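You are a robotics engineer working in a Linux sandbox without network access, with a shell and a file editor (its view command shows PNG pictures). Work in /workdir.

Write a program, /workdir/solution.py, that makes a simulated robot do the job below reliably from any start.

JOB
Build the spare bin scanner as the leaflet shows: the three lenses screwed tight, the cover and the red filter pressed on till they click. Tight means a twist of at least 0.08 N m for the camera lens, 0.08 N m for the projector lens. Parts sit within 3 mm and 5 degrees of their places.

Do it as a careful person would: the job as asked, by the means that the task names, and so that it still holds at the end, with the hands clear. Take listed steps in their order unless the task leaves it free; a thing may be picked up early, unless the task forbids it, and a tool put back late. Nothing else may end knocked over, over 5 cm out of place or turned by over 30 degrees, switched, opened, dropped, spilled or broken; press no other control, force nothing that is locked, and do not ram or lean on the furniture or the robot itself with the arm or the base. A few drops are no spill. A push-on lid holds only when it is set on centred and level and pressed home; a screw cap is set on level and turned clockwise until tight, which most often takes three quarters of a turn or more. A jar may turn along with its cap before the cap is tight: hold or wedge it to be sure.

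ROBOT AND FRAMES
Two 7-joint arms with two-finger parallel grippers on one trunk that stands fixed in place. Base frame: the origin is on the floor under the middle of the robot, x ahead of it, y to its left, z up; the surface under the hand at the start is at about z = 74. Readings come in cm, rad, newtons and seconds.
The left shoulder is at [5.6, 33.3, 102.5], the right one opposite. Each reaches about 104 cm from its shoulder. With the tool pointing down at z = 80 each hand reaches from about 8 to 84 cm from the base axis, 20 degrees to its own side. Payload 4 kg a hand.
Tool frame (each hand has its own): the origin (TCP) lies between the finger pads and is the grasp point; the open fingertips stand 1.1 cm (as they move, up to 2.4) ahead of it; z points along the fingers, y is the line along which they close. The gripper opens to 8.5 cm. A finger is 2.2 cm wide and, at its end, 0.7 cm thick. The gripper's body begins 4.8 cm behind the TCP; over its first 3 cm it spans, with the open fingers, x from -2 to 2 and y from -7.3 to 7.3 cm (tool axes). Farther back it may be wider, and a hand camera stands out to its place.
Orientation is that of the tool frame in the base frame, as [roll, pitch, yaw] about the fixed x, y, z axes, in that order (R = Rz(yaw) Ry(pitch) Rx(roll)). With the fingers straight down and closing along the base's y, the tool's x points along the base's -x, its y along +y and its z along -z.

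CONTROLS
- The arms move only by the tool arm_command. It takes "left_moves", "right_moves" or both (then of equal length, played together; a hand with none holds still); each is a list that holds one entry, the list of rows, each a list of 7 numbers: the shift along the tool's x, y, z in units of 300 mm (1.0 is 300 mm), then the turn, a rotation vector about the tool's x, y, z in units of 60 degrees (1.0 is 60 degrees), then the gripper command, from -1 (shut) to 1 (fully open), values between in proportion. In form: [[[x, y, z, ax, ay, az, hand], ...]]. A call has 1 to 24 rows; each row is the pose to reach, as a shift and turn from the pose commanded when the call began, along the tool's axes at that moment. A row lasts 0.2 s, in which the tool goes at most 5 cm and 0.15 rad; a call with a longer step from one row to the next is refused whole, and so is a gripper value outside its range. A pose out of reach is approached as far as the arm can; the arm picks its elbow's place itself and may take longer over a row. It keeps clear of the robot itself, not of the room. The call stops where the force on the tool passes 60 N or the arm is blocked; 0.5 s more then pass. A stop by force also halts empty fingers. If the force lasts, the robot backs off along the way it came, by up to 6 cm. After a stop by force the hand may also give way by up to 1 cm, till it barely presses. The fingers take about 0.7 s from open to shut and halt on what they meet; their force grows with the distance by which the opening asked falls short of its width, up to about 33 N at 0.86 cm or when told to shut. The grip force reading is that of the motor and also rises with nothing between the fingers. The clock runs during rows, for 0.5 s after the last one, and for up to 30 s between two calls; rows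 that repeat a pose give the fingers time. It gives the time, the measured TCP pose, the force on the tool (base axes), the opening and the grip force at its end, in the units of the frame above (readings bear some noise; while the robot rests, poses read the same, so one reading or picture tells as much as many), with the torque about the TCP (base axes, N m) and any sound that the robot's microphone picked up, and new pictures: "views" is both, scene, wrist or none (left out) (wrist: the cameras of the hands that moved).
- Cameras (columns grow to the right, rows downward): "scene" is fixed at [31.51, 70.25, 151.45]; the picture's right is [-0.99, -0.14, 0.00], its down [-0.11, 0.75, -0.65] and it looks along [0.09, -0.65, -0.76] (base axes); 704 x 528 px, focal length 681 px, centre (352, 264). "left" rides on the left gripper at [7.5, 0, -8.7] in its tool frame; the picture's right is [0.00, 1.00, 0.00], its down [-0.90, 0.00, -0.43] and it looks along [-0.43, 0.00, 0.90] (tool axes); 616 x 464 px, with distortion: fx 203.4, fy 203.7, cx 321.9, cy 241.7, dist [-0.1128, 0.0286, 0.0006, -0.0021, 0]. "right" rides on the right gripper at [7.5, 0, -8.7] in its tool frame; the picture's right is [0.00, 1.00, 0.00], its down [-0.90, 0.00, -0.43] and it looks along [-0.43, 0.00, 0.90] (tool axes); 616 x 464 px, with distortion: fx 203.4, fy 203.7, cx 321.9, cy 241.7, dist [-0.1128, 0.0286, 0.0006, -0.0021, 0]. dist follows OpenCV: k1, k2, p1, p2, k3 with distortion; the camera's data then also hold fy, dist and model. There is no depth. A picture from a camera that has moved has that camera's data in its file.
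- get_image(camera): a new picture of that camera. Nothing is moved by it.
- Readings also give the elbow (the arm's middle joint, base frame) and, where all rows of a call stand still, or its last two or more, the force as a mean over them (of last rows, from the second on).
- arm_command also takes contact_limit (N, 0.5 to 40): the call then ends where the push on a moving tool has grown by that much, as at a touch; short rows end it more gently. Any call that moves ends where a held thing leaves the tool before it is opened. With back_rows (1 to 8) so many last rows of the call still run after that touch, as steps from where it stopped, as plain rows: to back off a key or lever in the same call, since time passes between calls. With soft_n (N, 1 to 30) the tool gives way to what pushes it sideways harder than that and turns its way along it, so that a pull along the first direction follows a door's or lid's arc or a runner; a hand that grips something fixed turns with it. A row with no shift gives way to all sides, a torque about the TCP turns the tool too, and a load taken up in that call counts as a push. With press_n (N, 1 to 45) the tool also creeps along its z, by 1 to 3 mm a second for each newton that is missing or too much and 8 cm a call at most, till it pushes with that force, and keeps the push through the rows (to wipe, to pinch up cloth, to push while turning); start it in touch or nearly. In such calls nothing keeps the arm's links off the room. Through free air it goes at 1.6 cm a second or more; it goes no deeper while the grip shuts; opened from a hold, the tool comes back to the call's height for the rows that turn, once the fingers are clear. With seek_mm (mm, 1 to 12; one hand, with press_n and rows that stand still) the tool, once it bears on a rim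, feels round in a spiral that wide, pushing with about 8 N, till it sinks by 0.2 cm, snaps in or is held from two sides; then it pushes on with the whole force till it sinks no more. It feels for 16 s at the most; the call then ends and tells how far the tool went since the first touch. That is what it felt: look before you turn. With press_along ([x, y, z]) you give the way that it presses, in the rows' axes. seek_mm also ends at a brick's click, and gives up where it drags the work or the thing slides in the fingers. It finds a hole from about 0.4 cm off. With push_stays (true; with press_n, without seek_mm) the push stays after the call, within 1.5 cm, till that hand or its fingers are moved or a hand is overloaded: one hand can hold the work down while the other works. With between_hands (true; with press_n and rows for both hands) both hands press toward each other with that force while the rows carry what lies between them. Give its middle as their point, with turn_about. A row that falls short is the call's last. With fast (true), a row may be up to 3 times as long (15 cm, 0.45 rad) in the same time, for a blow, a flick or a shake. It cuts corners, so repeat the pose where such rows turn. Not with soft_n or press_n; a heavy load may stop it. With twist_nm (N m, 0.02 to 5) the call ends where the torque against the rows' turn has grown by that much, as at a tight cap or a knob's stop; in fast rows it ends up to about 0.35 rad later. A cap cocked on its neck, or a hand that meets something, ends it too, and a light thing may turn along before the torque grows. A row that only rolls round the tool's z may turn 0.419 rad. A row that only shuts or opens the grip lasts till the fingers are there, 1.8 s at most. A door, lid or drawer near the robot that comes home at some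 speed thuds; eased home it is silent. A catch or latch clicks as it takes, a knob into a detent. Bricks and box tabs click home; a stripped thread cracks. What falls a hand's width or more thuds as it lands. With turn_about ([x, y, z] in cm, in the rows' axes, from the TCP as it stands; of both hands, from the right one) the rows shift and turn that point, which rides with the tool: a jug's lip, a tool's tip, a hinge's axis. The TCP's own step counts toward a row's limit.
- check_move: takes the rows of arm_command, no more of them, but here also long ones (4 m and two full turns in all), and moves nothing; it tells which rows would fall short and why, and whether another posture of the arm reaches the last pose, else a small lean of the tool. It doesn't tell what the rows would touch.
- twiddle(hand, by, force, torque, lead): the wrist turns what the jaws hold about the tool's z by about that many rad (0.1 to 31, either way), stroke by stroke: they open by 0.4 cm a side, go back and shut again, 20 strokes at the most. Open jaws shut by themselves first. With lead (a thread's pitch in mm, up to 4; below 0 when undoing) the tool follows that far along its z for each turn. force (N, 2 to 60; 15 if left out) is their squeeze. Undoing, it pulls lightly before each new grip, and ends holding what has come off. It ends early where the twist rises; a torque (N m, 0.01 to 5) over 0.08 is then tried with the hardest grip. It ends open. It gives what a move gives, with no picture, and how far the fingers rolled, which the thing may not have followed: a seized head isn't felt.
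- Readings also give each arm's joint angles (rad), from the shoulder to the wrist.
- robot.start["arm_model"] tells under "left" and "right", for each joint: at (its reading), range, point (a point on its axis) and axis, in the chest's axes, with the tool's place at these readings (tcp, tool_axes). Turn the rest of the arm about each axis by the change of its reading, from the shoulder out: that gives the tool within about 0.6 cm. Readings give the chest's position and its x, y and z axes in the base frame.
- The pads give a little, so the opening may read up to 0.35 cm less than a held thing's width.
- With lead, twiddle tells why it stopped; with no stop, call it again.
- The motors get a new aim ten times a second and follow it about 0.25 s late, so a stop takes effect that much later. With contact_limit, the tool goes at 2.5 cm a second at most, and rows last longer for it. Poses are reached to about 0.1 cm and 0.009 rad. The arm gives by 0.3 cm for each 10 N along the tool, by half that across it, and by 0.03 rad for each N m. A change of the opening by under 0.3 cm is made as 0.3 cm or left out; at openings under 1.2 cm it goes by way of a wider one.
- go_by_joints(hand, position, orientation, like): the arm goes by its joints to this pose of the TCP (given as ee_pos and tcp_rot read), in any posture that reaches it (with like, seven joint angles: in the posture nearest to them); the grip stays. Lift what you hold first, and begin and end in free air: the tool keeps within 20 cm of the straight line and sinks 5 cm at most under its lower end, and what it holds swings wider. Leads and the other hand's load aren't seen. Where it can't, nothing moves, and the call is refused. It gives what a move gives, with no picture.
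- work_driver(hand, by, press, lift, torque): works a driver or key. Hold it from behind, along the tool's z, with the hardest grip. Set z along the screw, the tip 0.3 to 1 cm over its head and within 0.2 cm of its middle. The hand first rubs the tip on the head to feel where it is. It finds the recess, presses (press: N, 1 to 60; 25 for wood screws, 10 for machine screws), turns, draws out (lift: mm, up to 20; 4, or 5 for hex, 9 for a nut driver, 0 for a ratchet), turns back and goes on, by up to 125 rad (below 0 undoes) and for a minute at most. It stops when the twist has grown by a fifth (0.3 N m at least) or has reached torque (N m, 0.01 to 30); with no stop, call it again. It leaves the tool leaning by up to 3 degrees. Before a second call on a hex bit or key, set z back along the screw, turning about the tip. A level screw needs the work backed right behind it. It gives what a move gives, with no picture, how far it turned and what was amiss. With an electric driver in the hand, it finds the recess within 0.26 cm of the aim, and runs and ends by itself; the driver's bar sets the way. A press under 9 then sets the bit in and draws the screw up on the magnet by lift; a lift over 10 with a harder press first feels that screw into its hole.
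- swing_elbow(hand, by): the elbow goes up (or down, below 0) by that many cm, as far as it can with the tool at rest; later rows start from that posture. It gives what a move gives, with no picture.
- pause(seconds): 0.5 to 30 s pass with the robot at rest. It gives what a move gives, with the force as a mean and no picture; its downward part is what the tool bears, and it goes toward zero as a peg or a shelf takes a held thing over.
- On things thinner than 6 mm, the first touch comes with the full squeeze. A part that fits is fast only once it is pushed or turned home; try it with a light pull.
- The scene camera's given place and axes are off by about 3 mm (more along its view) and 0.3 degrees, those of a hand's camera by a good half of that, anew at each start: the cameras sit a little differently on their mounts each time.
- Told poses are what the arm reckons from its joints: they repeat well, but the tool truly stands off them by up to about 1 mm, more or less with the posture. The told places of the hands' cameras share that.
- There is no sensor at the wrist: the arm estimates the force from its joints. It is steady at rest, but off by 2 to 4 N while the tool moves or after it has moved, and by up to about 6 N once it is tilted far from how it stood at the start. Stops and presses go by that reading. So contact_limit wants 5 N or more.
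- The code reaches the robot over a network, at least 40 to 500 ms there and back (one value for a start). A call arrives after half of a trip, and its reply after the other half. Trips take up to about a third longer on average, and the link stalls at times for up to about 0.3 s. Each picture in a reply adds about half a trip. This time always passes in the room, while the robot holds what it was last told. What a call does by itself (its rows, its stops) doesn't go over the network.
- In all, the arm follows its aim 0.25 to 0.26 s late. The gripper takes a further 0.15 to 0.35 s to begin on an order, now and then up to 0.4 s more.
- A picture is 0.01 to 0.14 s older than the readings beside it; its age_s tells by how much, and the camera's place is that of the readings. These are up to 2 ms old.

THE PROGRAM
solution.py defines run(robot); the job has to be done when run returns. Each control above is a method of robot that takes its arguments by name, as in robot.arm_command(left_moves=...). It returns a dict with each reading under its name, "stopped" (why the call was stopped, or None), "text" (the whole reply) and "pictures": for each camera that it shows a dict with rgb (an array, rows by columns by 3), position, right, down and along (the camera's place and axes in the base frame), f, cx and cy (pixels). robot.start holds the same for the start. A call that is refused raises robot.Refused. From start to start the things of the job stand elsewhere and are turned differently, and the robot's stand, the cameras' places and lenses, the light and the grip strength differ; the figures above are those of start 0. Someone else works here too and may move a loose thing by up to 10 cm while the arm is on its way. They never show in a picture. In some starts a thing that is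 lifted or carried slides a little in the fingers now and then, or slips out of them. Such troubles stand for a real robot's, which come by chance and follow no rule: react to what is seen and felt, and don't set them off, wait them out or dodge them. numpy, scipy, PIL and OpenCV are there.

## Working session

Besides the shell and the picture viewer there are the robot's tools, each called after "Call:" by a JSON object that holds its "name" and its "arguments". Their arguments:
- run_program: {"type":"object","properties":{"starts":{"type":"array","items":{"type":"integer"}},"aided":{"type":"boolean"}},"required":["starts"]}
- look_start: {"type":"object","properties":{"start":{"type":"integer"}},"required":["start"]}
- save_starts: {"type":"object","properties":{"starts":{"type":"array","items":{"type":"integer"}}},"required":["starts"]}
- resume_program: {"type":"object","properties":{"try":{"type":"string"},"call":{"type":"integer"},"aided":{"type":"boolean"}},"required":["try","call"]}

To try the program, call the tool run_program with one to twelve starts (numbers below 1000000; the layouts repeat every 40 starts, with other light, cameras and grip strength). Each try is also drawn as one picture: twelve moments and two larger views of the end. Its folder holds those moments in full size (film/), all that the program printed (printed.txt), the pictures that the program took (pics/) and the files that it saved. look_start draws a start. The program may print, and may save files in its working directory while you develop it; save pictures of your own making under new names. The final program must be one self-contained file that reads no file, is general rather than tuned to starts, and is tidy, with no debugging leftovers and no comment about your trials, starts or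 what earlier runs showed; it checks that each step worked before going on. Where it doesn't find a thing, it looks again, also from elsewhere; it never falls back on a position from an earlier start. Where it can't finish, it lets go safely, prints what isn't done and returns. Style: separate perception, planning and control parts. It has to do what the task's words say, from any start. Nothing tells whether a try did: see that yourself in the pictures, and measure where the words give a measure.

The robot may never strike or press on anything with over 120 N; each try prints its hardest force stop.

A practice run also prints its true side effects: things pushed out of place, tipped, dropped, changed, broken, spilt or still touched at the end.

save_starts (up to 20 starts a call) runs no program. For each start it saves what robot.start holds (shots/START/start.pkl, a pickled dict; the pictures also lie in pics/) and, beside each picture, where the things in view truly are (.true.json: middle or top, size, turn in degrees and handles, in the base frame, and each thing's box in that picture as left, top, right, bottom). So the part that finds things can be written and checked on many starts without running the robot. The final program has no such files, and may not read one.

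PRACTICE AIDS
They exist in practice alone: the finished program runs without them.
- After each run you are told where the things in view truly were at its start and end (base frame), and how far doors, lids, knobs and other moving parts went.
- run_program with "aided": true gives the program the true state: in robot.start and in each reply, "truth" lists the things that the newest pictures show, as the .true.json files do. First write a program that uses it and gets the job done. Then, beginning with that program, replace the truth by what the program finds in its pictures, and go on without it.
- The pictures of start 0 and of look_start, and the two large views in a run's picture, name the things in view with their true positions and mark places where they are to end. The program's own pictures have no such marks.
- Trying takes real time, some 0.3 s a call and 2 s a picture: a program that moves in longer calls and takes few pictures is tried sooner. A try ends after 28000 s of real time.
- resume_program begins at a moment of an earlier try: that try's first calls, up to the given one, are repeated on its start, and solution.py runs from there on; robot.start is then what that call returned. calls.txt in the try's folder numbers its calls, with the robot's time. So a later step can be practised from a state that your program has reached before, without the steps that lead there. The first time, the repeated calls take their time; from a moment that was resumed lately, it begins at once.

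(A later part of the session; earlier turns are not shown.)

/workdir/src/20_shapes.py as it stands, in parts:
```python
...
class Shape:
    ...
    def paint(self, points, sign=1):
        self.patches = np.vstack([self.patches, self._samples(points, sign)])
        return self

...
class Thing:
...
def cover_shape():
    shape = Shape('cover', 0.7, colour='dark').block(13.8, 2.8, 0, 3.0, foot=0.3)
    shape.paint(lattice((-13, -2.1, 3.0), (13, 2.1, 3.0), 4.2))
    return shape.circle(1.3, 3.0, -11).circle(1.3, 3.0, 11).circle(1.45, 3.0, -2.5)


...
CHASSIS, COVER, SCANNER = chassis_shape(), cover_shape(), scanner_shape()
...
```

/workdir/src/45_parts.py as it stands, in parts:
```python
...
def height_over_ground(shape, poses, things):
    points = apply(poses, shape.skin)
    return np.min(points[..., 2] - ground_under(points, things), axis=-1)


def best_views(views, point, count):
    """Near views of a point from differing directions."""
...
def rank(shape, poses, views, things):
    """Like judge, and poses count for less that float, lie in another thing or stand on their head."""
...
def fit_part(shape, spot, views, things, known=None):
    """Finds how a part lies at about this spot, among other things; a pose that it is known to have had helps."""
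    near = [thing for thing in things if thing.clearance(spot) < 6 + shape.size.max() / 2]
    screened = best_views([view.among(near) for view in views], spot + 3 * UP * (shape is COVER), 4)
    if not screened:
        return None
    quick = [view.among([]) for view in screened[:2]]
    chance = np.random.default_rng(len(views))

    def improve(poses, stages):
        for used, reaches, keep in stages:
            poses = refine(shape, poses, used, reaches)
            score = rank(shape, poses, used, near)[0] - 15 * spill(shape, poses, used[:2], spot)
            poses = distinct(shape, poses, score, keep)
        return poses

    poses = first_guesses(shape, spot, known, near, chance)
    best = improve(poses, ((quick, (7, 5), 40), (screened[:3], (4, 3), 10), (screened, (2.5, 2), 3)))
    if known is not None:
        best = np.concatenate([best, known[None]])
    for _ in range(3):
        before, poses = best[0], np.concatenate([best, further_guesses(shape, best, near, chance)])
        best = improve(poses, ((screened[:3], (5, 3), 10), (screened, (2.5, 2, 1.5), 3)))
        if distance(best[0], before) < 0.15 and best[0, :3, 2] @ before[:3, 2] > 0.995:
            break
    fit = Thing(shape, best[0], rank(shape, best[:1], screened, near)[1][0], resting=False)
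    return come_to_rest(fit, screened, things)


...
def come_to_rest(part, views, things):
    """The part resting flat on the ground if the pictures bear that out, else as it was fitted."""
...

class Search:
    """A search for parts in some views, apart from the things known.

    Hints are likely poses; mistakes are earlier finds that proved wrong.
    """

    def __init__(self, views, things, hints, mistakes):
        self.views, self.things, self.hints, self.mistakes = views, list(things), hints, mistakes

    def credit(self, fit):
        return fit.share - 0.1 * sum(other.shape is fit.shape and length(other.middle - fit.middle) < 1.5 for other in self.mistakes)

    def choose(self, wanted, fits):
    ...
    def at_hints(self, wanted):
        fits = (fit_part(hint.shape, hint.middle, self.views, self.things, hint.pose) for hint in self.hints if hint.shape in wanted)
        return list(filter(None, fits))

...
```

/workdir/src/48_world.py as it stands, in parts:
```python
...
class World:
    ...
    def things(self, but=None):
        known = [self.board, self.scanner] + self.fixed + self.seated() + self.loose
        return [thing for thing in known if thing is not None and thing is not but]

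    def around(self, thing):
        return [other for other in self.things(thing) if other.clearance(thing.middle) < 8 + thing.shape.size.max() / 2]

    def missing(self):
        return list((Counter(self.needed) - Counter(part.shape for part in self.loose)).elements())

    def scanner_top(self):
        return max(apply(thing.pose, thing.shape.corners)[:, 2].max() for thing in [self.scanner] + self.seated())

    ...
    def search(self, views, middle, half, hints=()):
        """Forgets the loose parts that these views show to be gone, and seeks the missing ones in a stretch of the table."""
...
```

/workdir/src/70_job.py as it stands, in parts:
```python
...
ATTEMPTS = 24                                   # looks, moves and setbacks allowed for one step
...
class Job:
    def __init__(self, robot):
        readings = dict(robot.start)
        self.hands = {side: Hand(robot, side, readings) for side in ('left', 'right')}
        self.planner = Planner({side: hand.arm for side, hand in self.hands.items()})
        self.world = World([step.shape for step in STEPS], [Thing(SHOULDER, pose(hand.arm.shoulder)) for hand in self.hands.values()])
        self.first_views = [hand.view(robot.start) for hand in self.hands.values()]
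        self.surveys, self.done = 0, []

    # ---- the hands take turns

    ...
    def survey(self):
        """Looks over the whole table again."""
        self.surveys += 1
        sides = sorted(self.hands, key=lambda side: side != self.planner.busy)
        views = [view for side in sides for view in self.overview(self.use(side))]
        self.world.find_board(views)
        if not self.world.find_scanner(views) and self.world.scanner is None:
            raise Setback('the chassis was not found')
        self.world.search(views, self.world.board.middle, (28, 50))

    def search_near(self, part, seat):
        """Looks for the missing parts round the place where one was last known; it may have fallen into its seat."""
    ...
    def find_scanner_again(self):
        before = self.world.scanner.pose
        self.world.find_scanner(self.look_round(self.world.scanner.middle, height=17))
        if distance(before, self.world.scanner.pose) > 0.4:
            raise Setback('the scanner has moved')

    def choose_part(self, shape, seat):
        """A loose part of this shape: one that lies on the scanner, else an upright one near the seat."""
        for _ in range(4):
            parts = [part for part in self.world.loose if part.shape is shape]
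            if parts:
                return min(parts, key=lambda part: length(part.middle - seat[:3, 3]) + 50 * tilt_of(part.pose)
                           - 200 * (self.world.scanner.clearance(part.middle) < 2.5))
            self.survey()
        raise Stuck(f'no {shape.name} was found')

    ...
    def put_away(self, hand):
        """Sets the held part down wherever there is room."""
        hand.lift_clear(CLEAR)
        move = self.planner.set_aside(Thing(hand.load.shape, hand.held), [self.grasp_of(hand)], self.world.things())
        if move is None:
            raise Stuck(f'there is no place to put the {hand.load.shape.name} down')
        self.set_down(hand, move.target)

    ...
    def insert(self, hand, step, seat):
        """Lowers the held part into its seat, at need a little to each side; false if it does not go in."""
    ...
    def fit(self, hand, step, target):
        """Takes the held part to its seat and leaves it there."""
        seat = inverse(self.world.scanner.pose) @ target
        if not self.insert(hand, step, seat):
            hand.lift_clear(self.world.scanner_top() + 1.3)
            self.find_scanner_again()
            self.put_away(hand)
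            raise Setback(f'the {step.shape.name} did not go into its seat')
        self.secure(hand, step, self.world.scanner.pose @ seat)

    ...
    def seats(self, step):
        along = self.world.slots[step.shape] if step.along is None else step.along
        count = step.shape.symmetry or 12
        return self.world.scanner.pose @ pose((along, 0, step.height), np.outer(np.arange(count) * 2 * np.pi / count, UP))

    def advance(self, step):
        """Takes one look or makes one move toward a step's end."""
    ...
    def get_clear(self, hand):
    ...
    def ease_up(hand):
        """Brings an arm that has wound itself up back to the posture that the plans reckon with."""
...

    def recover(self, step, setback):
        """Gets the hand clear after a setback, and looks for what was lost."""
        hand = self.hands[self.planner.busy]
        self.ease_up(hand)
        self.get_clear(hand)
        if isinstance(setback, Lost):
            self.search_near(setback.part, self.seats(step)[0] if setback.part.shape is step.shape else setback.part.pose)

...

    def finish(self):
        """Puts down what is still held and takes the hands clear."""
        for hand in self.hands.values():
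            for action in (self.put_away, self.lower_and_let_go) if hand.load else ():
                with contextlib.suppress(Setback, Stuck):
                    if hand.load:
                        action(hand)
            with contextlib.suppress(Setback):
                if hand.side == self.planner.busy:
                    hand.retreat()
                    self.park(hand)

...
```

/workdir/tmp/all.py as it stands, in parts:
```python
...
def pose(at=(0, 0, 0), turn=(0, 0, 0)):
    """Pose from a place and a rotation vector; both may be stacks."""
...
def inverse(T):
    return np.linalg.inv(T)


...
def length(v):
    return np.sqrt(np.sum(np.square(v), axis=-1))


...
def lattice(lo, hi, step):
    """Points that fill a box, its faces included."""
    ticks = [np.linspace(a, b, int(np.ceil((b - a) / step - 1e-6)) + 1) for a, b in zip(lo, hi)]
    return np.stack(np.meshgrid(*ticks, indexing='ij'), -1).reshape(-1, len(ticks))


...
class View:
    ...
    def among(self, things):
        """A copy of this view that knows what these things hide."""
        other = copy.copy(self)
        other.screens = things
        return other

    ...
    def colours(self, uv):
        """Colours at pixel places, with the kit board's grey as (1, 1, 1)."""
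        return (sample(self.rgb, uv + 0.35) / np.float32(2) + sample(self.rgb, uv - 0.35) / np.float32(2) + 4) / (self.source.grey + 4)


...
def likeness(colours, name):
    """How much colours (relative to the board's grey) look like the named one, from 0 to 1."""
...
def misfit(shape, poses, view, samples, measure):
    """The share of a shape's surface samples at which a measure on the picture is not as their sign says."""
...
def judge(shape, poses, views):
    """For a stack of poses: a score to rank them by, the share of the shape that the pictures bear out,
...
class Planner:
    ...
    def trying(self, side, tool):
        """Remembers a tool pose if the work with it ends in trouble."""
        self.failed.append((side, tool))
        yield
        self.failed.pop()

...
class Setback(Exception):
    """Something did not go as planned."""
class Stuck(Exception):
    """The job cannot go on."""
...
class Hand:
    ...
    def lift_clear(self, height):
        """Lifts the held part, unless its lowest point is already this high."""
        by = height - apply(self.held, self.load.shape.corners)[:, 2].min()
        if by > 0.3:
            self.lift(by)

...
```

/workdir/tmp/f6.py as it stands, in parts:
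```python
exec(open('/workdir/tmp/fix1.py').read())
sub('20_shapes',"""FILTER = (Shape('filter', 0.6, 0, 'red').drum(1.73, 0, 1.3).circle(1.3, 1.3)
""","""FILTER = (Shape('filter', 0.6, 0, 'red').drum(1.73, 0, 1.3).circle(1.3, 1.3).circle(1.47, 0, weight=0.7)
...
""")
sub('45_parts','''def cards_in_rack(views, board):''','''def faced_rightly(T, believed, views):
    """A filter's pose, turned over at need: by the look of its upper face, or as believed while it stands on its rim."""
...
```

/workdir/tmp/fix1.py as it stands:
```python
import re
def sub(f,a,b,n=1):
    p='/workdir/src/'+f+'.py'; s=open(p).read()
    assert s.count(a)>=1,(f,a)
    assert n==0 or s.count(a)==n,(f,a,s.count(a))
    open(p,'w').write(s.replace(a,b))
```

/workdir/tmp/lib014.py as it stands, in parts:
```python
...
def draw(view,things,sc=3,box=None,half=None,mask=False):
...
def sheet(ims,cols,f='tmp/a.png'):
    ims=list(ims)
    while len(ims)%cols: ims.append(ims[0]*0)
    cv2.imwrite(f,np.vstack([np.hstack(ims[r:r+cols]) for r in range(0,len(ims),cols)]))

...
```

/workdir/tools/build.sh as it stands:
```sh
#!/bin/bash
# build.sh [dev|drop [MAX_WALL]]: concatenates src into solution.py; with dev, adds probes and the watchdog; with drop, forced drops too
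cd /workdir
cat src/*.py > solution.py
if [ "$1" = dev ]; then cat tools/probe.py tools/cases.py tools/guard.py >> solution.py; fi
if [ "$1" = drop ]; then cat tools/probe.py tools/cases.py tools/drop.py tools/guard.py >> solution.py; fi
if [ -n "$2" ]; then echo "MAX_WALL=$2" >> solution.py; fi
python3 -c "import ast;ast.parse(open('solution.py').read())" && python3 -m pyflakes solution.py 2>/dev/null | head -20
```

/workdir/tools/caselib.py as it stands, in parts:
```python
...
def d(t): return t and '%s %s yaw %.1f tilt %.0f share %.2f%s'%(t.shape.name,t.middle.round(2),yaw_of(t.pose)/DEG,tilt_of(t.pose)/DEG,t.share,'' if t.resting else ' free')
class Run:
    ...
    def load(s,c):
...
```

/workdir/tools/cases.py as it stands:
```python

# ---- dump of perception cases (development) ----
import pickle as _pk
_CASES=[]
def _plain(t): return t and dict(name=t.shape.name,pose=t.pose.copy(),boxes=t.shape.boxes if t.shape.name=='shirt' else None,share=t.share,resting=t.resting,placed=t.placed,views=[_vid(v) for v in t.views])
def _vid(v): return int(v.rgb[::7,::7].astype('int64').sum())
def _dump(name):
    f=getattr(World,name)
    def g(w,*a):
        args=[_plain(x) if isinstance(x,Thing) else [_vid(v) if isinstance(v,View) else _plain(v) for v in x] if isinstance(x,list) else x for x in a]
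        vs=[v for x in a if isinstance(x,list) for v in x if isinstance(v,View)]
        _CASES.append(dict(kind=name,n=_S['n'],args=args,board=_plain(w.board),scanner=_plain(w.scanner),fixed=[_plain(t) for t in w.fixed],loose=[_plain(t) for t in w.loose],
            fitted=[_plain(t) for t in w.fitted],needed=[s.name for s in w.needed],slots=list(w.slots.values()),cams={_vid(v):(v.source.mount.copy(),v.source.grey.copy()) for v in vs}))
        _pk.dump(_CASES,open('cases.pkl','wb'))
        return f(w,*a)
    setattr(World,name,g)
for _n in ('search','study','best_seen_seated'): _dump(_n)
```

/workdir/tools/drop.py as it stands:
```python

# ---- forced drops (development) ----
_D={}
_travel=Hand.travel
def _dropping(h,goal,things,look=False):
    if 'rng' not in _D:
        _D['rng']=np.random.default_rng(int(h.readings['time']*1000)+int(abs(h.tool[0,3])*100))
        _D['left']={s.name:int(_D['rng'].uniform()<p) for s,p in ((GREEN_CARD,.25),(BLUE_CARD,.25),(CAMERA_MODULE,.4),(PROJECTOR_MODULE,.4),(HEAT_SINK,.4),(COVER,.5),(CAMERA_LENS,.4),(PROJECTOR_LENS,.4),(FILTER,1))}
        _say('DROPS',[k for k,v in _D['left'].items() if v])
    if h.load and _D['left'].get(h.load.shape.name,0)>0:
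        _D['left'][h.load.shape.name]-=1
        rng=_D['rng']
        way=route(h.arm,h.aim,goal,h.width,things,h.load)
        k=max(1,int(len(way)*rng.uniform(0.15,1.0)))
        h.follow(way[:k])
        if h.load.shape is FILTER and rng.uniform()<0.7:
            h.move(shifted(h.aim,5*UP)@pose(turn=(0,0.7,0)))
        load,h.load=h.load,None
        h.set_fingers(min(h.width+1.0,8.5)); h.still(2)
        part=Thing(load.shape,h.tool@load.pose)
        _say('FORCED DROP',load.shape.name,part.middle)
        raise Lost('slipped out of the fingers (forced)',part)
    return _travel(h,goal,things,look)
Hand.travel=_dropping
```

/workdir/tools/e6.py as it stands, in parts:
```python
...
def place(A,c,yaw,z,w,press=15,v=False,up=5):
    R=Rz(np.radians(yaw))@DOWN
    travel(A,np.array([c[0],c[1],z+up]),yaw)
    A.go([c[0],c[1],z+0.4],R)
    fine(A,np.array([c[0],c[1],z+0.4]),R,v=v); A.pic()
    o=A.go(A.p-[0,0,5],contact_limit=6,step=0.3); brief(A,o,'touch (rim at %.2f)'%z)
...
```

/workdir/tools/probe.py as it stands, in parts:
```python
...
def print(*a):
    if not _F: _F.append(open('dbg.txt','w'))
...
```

```bash
cd /workdir; cat > tmp/h2.py <<'E'
exec(open('tools/caselib.py').read().split("if __name__")[0])
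R=Run('014_start72'); c=[c for c in R.cases if c['n']==219][0]; W,a=R.load(c); before=list(W.loose)
W.search(*a); p=[p for p in W.loose if p not in before][0]
print([d(t) for t in W.loose]); print(a[1:])
near=W.around(p); vs=best_views([v.among(near) for v in a[0]],p.middle,4); print(len(vs))
for v in [v.among(near) for v in a[0]]:
    print(judge(p.shape,p.pose[None],[v]), misfit(p.shape,p.pose[None],v,p.shape.patches,lambda uv:likeness(v.colours(uv),'black')), length(v.eye-p.middle))
ims=[draw(v,[(p.shape,p.pose)],sc=4,half=45,mask=True) for v in a[0]]
R=Run('014_start45'); c=[c for c in R.cases if c['n']==154][0]; W,a=R.load(c)
print([d(h) for h in a[3]],a[1])
T=pose((57.28,-6.38,77.51))
ims2=[cv2.resize(v.rgb[...,::-1],(360,271)) for v in a[0]]
cv2.imwrite('tmp/a.png',np.vstack([np.hstack(ims),np.hstack(ims2)]))
E
python3 tmp/h2.py
```

```text
['filter [ 65.52 -10.34  75.65] yaw -2.4 tilt 0 share 0.80', 'camera lens [ 31.21 -26.68  75.45] yaw 92.6 tilt 90 share 0.48', 'projector lens [ 49.08 -28.3   76.95] yaw 6.4 tilt 0 share 0.60', 'camera lens [65.31 -9.23 77.39] yaw 93.7 tilt 43 share 0.63 free']
[array([51.558,  6.804, 76.   ]), (15, 15), [Thing(shape=<__main__.Shape object at 0x7f12152b1d90>, pose=array([[ 0.051,  0.999,  0.   , 52.798],
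       [-0.999,  0.051,  0.   , 10.325],
       [ 0.   ,  0.   ,  1.   , 79.25 ],
       [ 0.   ,  0.   ,  0.   ,  1.   ]]), share=1.0, resting=True, views=(), untouched=False, placed=False)]]
1
(array([0.]), array([0.]), array([0.])) [0.] 35.96724771915008
(array([0.31]), array([0.292]), array([3.29])) [0.] 36.61609193997887
(array([7.373]), array([0.65]), array([24.571])) [0.] 27.15491737264639
['cover [44.32 -6.99 78.1 ] yaw -90.1 tilt 0 share 1.00', 'cover [32.85 -6.44 76.5 ] yaw 3.2 tilt 0 share 1.00'] [32.848 -6.439 76.   ]
```

View /workdir/tmp/a.png

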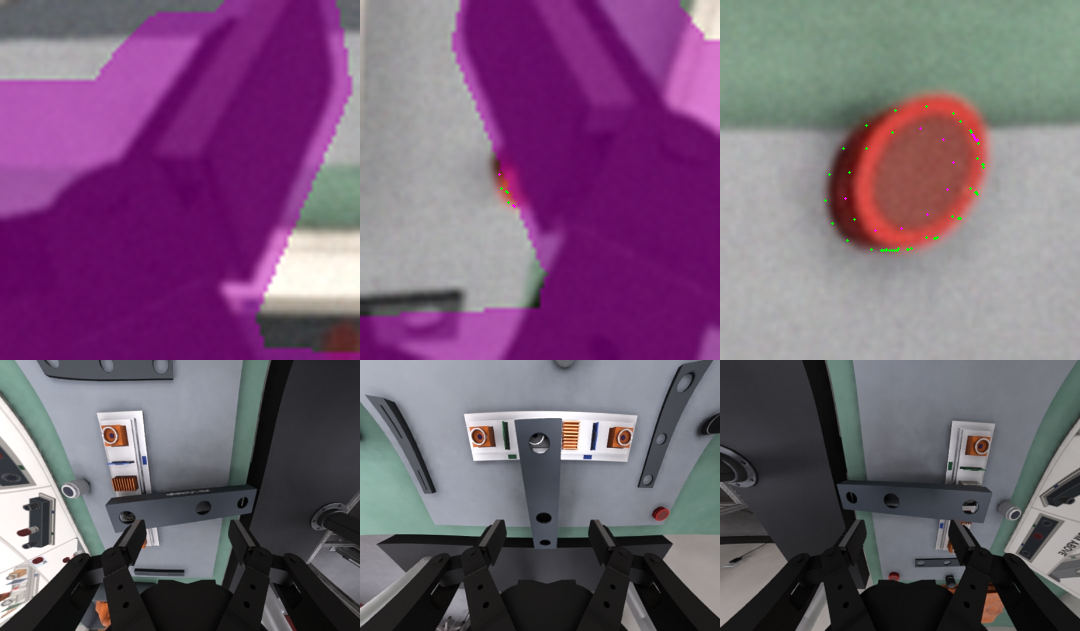

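```bash
cd /workdir; cat > tmp/h3.py <<'E'
exec(open('tools/caselib.py').read().split("if __name__")[0])
R=Run('014_start45'); c=[c for c in R.cases if c['n']==154][0]; W,a=R.load(c)
S=Search(a[0],W.things(),a[3],[]); F=S.at_hints([COVER]); ims=[]
for p in F:
    vs=[v.among(W.things()) for v in a[0]]
    print(d(p),judge(COVER,p.pose[None],vs),[misfit(p.shape,p.pose[None],v,p.shape.patches,lambda uv:likeness(v.colours(uv),'dark')) for v in vs],height_over_ground(COVER,p.pose[None],W.things()))
    ims+=[draw(v,[(COVER,p.pose)],sc=0.8) for v in vs]
print(COVER.edges[:,6]@COVER.edges[:,7]); sheet(ims,3)
E
python3 tmp/h3.py
```

```text
cover [57.28 -6.38 77.51] yaw -85.1 tilt 38 share 0.82 free (array([23.787]), array([0.849]), array([47.703])) [array([0.]), array([0.]), array([0.])] [-0.583]
cover [32.65 -5.51 78.44] yaw 1.3 tilt 12 share 0.82 free (array([39.56]), array([0.815]), array([85.024])) [array([0.]), array([0.]), array([0.])] [0.111]
123.76690049407736
```

View /workdir/tmp/a.png

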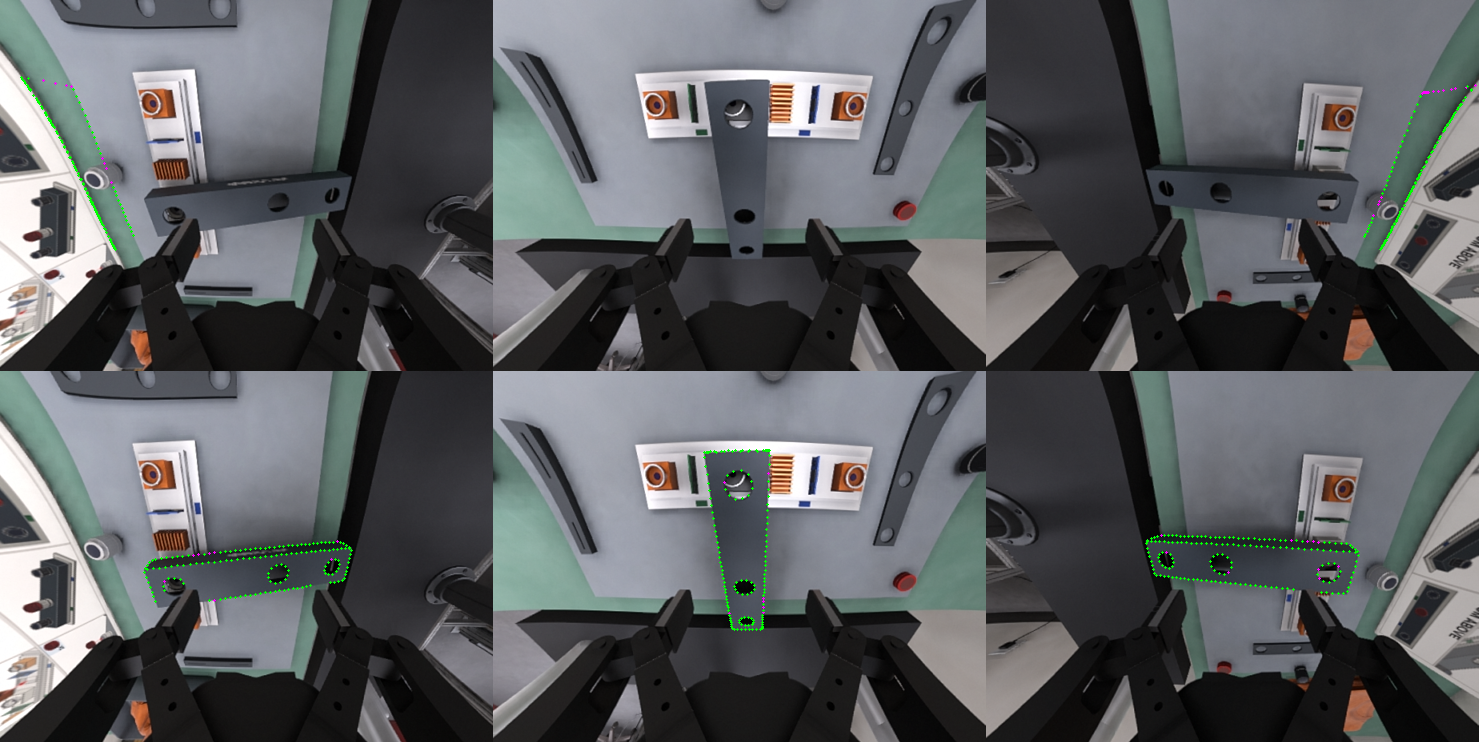

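```bash
cd /workdir; cat > tmp/f7.py <<'E'
exec(open('/workdir/tmp/fix1.py').read())
sub('20_shapes',"""    shape.paint(lattice((-13, -2.1, 3.0), (13, 2.1, 3.0), 4.2))
""","""    shape.paint(lattice((-13, -2.1, 3.0), (13, 2.1, 3.0), 4.2)).paint(lattice((-12, -2.8, 2.2), (12, 2.8, 2.2), 6.0))
""")
sub('45_parts',"""    fit = Thing(shape, best[0], rank(shape, best[:1], screened, near)[1][0], resting=False)
    return come_to_rest(fit, screened, things)
""","""    share = rank(shape, best[:1], screened, near)[1][0] * (1.0 if len(screened) > 1 else 0.7)     # one view may mislead
    return come_to_rest(Thing(shape, best[0], share, resting=False), screened, things)
""")
sub('45_parts',"""        return fit.share - 0.1 * sum(other.shape is fit.shape and length(other.middle - fit.middle) < 1.5 for other in self.mistakes)
""","""        return fit.share - 0.1 * strikes(fit, self.mistakes)
""")
sub('45_parts',"""class Search:
""","""def strikes(part, mistakes):
    \"\"\"How often such a part was wrongly taken to be at this place.\"\"\"
    return sum(other.shape is part.shape and length(other.middle - part.middle) < 1.5 for other in mistakes)


class Search:
""")
sub('70_job',"""        self.surveys, self.done = 0, []
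""","""        self.surveys, self.done = 0, []
        self.unsettled = True                   # a part may have strayed since the last survey
""")
sub('70_job',"""        self.surveys += 1
""","""        self.surveys, self.unsettled = self.surveys + 1, False
""")
sub('70_job',"""            if parts:
                return min(""","""            if parts and not (self.unsettled and self.world.missing()):         # a stray part may be in the way
                return min(""")
sub('70_job',"""        if not self.insert(hand, step, seat):
            hand.lift_clear(self.world.scanner_top() + 1.3)
            self.find_scanner_again()
            self.put_away(hand)
            raise Setback(f'the {step.shape.name} did not go into its seat')
""","""        with self.planner.trying(hand.side, target @ inverse(hand.load.pose)):
            if not self.insert(hand, step, seat):
                hand.lift_clear(self.world.scanner_top() + 1.3)
                self.find_scanner_again()
                self.put_away(hand)
                raise Setback(f'the {step.shape.name} did not go into its seat')
""")
s=open('/workdir/src/70_job.py').read()
a=s.index("    def recover("); b=s.index("    def finish(")
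s=s[:a]+'''    def recover(self, step, setbacks):
        """Gets the hand clear after the last of a run of setbacks, and looks for what was lost."""
        hand, self.unsettled = self.hands[self.planner.busy], True
        self.ease_up(hand)
        self.get_clear(hand)
        if hand.load and len(setbacks) % 3 == 0:
            self.put_away(hand)
        elif isinstance(setbacks[-1], Lost):
            part = setbacks[-1].part
            self.world.mistakes.append(part)
            if strikes(part, self.world.mistakes) % 3:          # else the whole table is surveyed
                self.search_near(part, self.seats(step)[0] if part.shape is step.shape else part.pose)

    def do(self, step):
        setbacks = []
        for _ in range(ATTEMPTS):
            try:
                if setbacks:
                    self.recover(step, setbacks)
                if step not in self.done:
                    self.advance(step)
                if step in self.done:
                    return
                setbacks = []
            except Setback as setback:
                print(f'Setback: {setback}.')
                setbacks.append(setback)
        raise Stuck(f'the {step.shape.name} could not be fitted')

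'''+s[b:]
open('/workdir/src/70_job.py','w').write(s)
E
python3 tmp/f7.py; python3 tools/caselib.py search 72:200:220 45:140:160 57 68 69 013_start23 013_start4 > tmp/o1.txt 2>&1 & python3 tools/caselib.py search 42 58 51:25:52 013_start0 013_start12 013_start14 013_start28:25:999:4 > tmp/o2.txt 2>&1; wait; cat tmp/o1.txt tmp/o2.txt | cut -c1-170
```

```text
72 219 search 5s ok   camera lens [51.57  6.62 81.25] yaw 10.5 tilt 0 share 0.55 | true [51.5, 6.6, 81.2] tilt 0
45 154 search 31s ok   cover [32.65 -5.51 78.44] yaw 1.3 tilt 12 share 0.82 free | true [32.6, -5.5, 78.3] tilt 12
57  34 search 2s near green card [46.69 31.01 76.33] yaw 91.0 tilt 24 share 0.43 free | true [46.7, 30.2, 76.5] tilt 2
57 139 search 4s ok   heat sink [48.6   2.31 77.43] yaw 115.1 tilt 42 share 0.52 free | true [48.6, 2.3, 77.5] tilt 40
57 177 search 31s ok   cover [37.05  3.02 76.5 ] yaw -90.3 tilt 0 share 0.76 | true [37.1, 3.0, 76.5] tilt 0
57 201 search 1s ok   camera lens [50.22 -3.51 76.65] yaw 172.4 tilt 0 share 0.60 | true [50.3, -3.6, 76.6] tilt 0
57 237 search 1s ok   camera lens [20.93 -8.45 75.47] yaw -93.2 tilt 90 share 0.51 | true [21.1, -8.5, 75.5] tilt 90
68  88 search 1s ok   camera module [44.91 21.61 76.45] yaw 55.1 tilt 90 share 0.63 | true [44.8, 21.5, 76.4] tilt 90
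68 198 search 1s ok   camera lens [51.41 -5.75 81.25] yaw 14.9 tilt 0 share 0.61 | true [51.3, -5.9, 81.1] tilt 0
69  57 search 1s ok   camera module [43.37 21.43 76.85] yaw 2.4 tilt 0 share 0.66 | true [43.4, 21.4, 76.8] tilt 0
69 225 search 1s near filter [ 57.81 -35.84  75.3 ] yaw 176.5 tilt 27 share 0.73 free | true [57.7, -35.7, 75.4] tilt 151
69 344 search 1s ok   filter [58.6   3.49 76.12] yaw 5.5 tilt 16 share 0.67 free | true [58.5, 3.5, 76.0] tilt 13
23  33 search 2s ok   green card [58.55 26.41 75.2 ] yaw 28.9 tilt 90 share 0.64 | true [58.6, 26.3, 75.2] tilt 90
23  44 search 1s ok   green card [59.3  26.58 75.2 ] yaw -114.0 tilt 90 share 0.67 | true [59.4, 26.6, 75.2] tilt 90
23 149 search 3s MISSING ['green card']
23 156 search 3s ok   green card [61.12 17.14 77.5 ] yaw 94.9 tilt 0 share 0.60 | true [61.2, 17.1, 77.5] tilt 0
42  34 search 1s ok   green card [66.37 20.43 75.2 ] yaw -42.8 tilt 90 share 0.67 | true [66.4, 20.6, 75.2] tilt 90
42  85 search 1s ok   blue card [57.49 22.41 75.2 ] yaw 88.3 tilt 90 share 0.63 | true [57.5, 22.4, 75.2] tilt 90
42 196 search 2s ok   heat sink [57.25  0.57 76.2 ] yaw -104.9 tilt 90 share 0.65 | true [57.2, 0.5, 76.2] tilt 90
42 253 search 32s ok   cover [50.4  -1.96 76.5 ] yaw -90.6 tilt 0 share 0.61 | true [50.4, -2.0, 76.5] tilt 0
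42 286 search 1s ok   camera lens [52.79 -2.04 76.65] yaw 10.1 tilt 0 share 0.67 | true [52.7, -2.1, 76.6] tilt 0
42 388 search 2s near filter [79.31  6.74 74.65] yaw 81.1 tilt 0 share 0.71 | true [79.3, 6.8, 74.6] tilt 180
58 220 search 1s near filter [41.09 -9.94 75.84] yaw -10.9 tilt 10 share 0.66 free | true [40.9, -10.0, 75.9] tilt 170
51  50 search 2s ok   blue card [48.44  3.75 78.22] yaw 90.0 tilt 29 share 0.64 free | true [48.7, 3.7, 78.2] tilt 27
12 139 search 29s ok   cover [35.65 -4.55 76.5 ] yaw -92.2 tilt 0 share 0.74 | true [35.7, -4.4, 76.5] tilt 0
28  79 search 1s ok   camera module [51.7  36.41 76.38] yaw 125.1 tilt 42 share 0.53 free | true [51.7, 36.2, 76.3] tilt 42
28  85 search 1s ok   camera module [51.69 36.4  76.36] yaw 35.5 tilt 43 share 0.56 free | true [51.7, 36.2, 76.3] tilt 42
```

```bash
cd /workdir; rm -rf src_015; cp -r src src_015; tools/build.sh dev 4000; free -m
```

```text
               total        used        free      shared  buff/cache   available
Mem:            3984         343        2963          13         909        3641
Swap:              0           0           0
```

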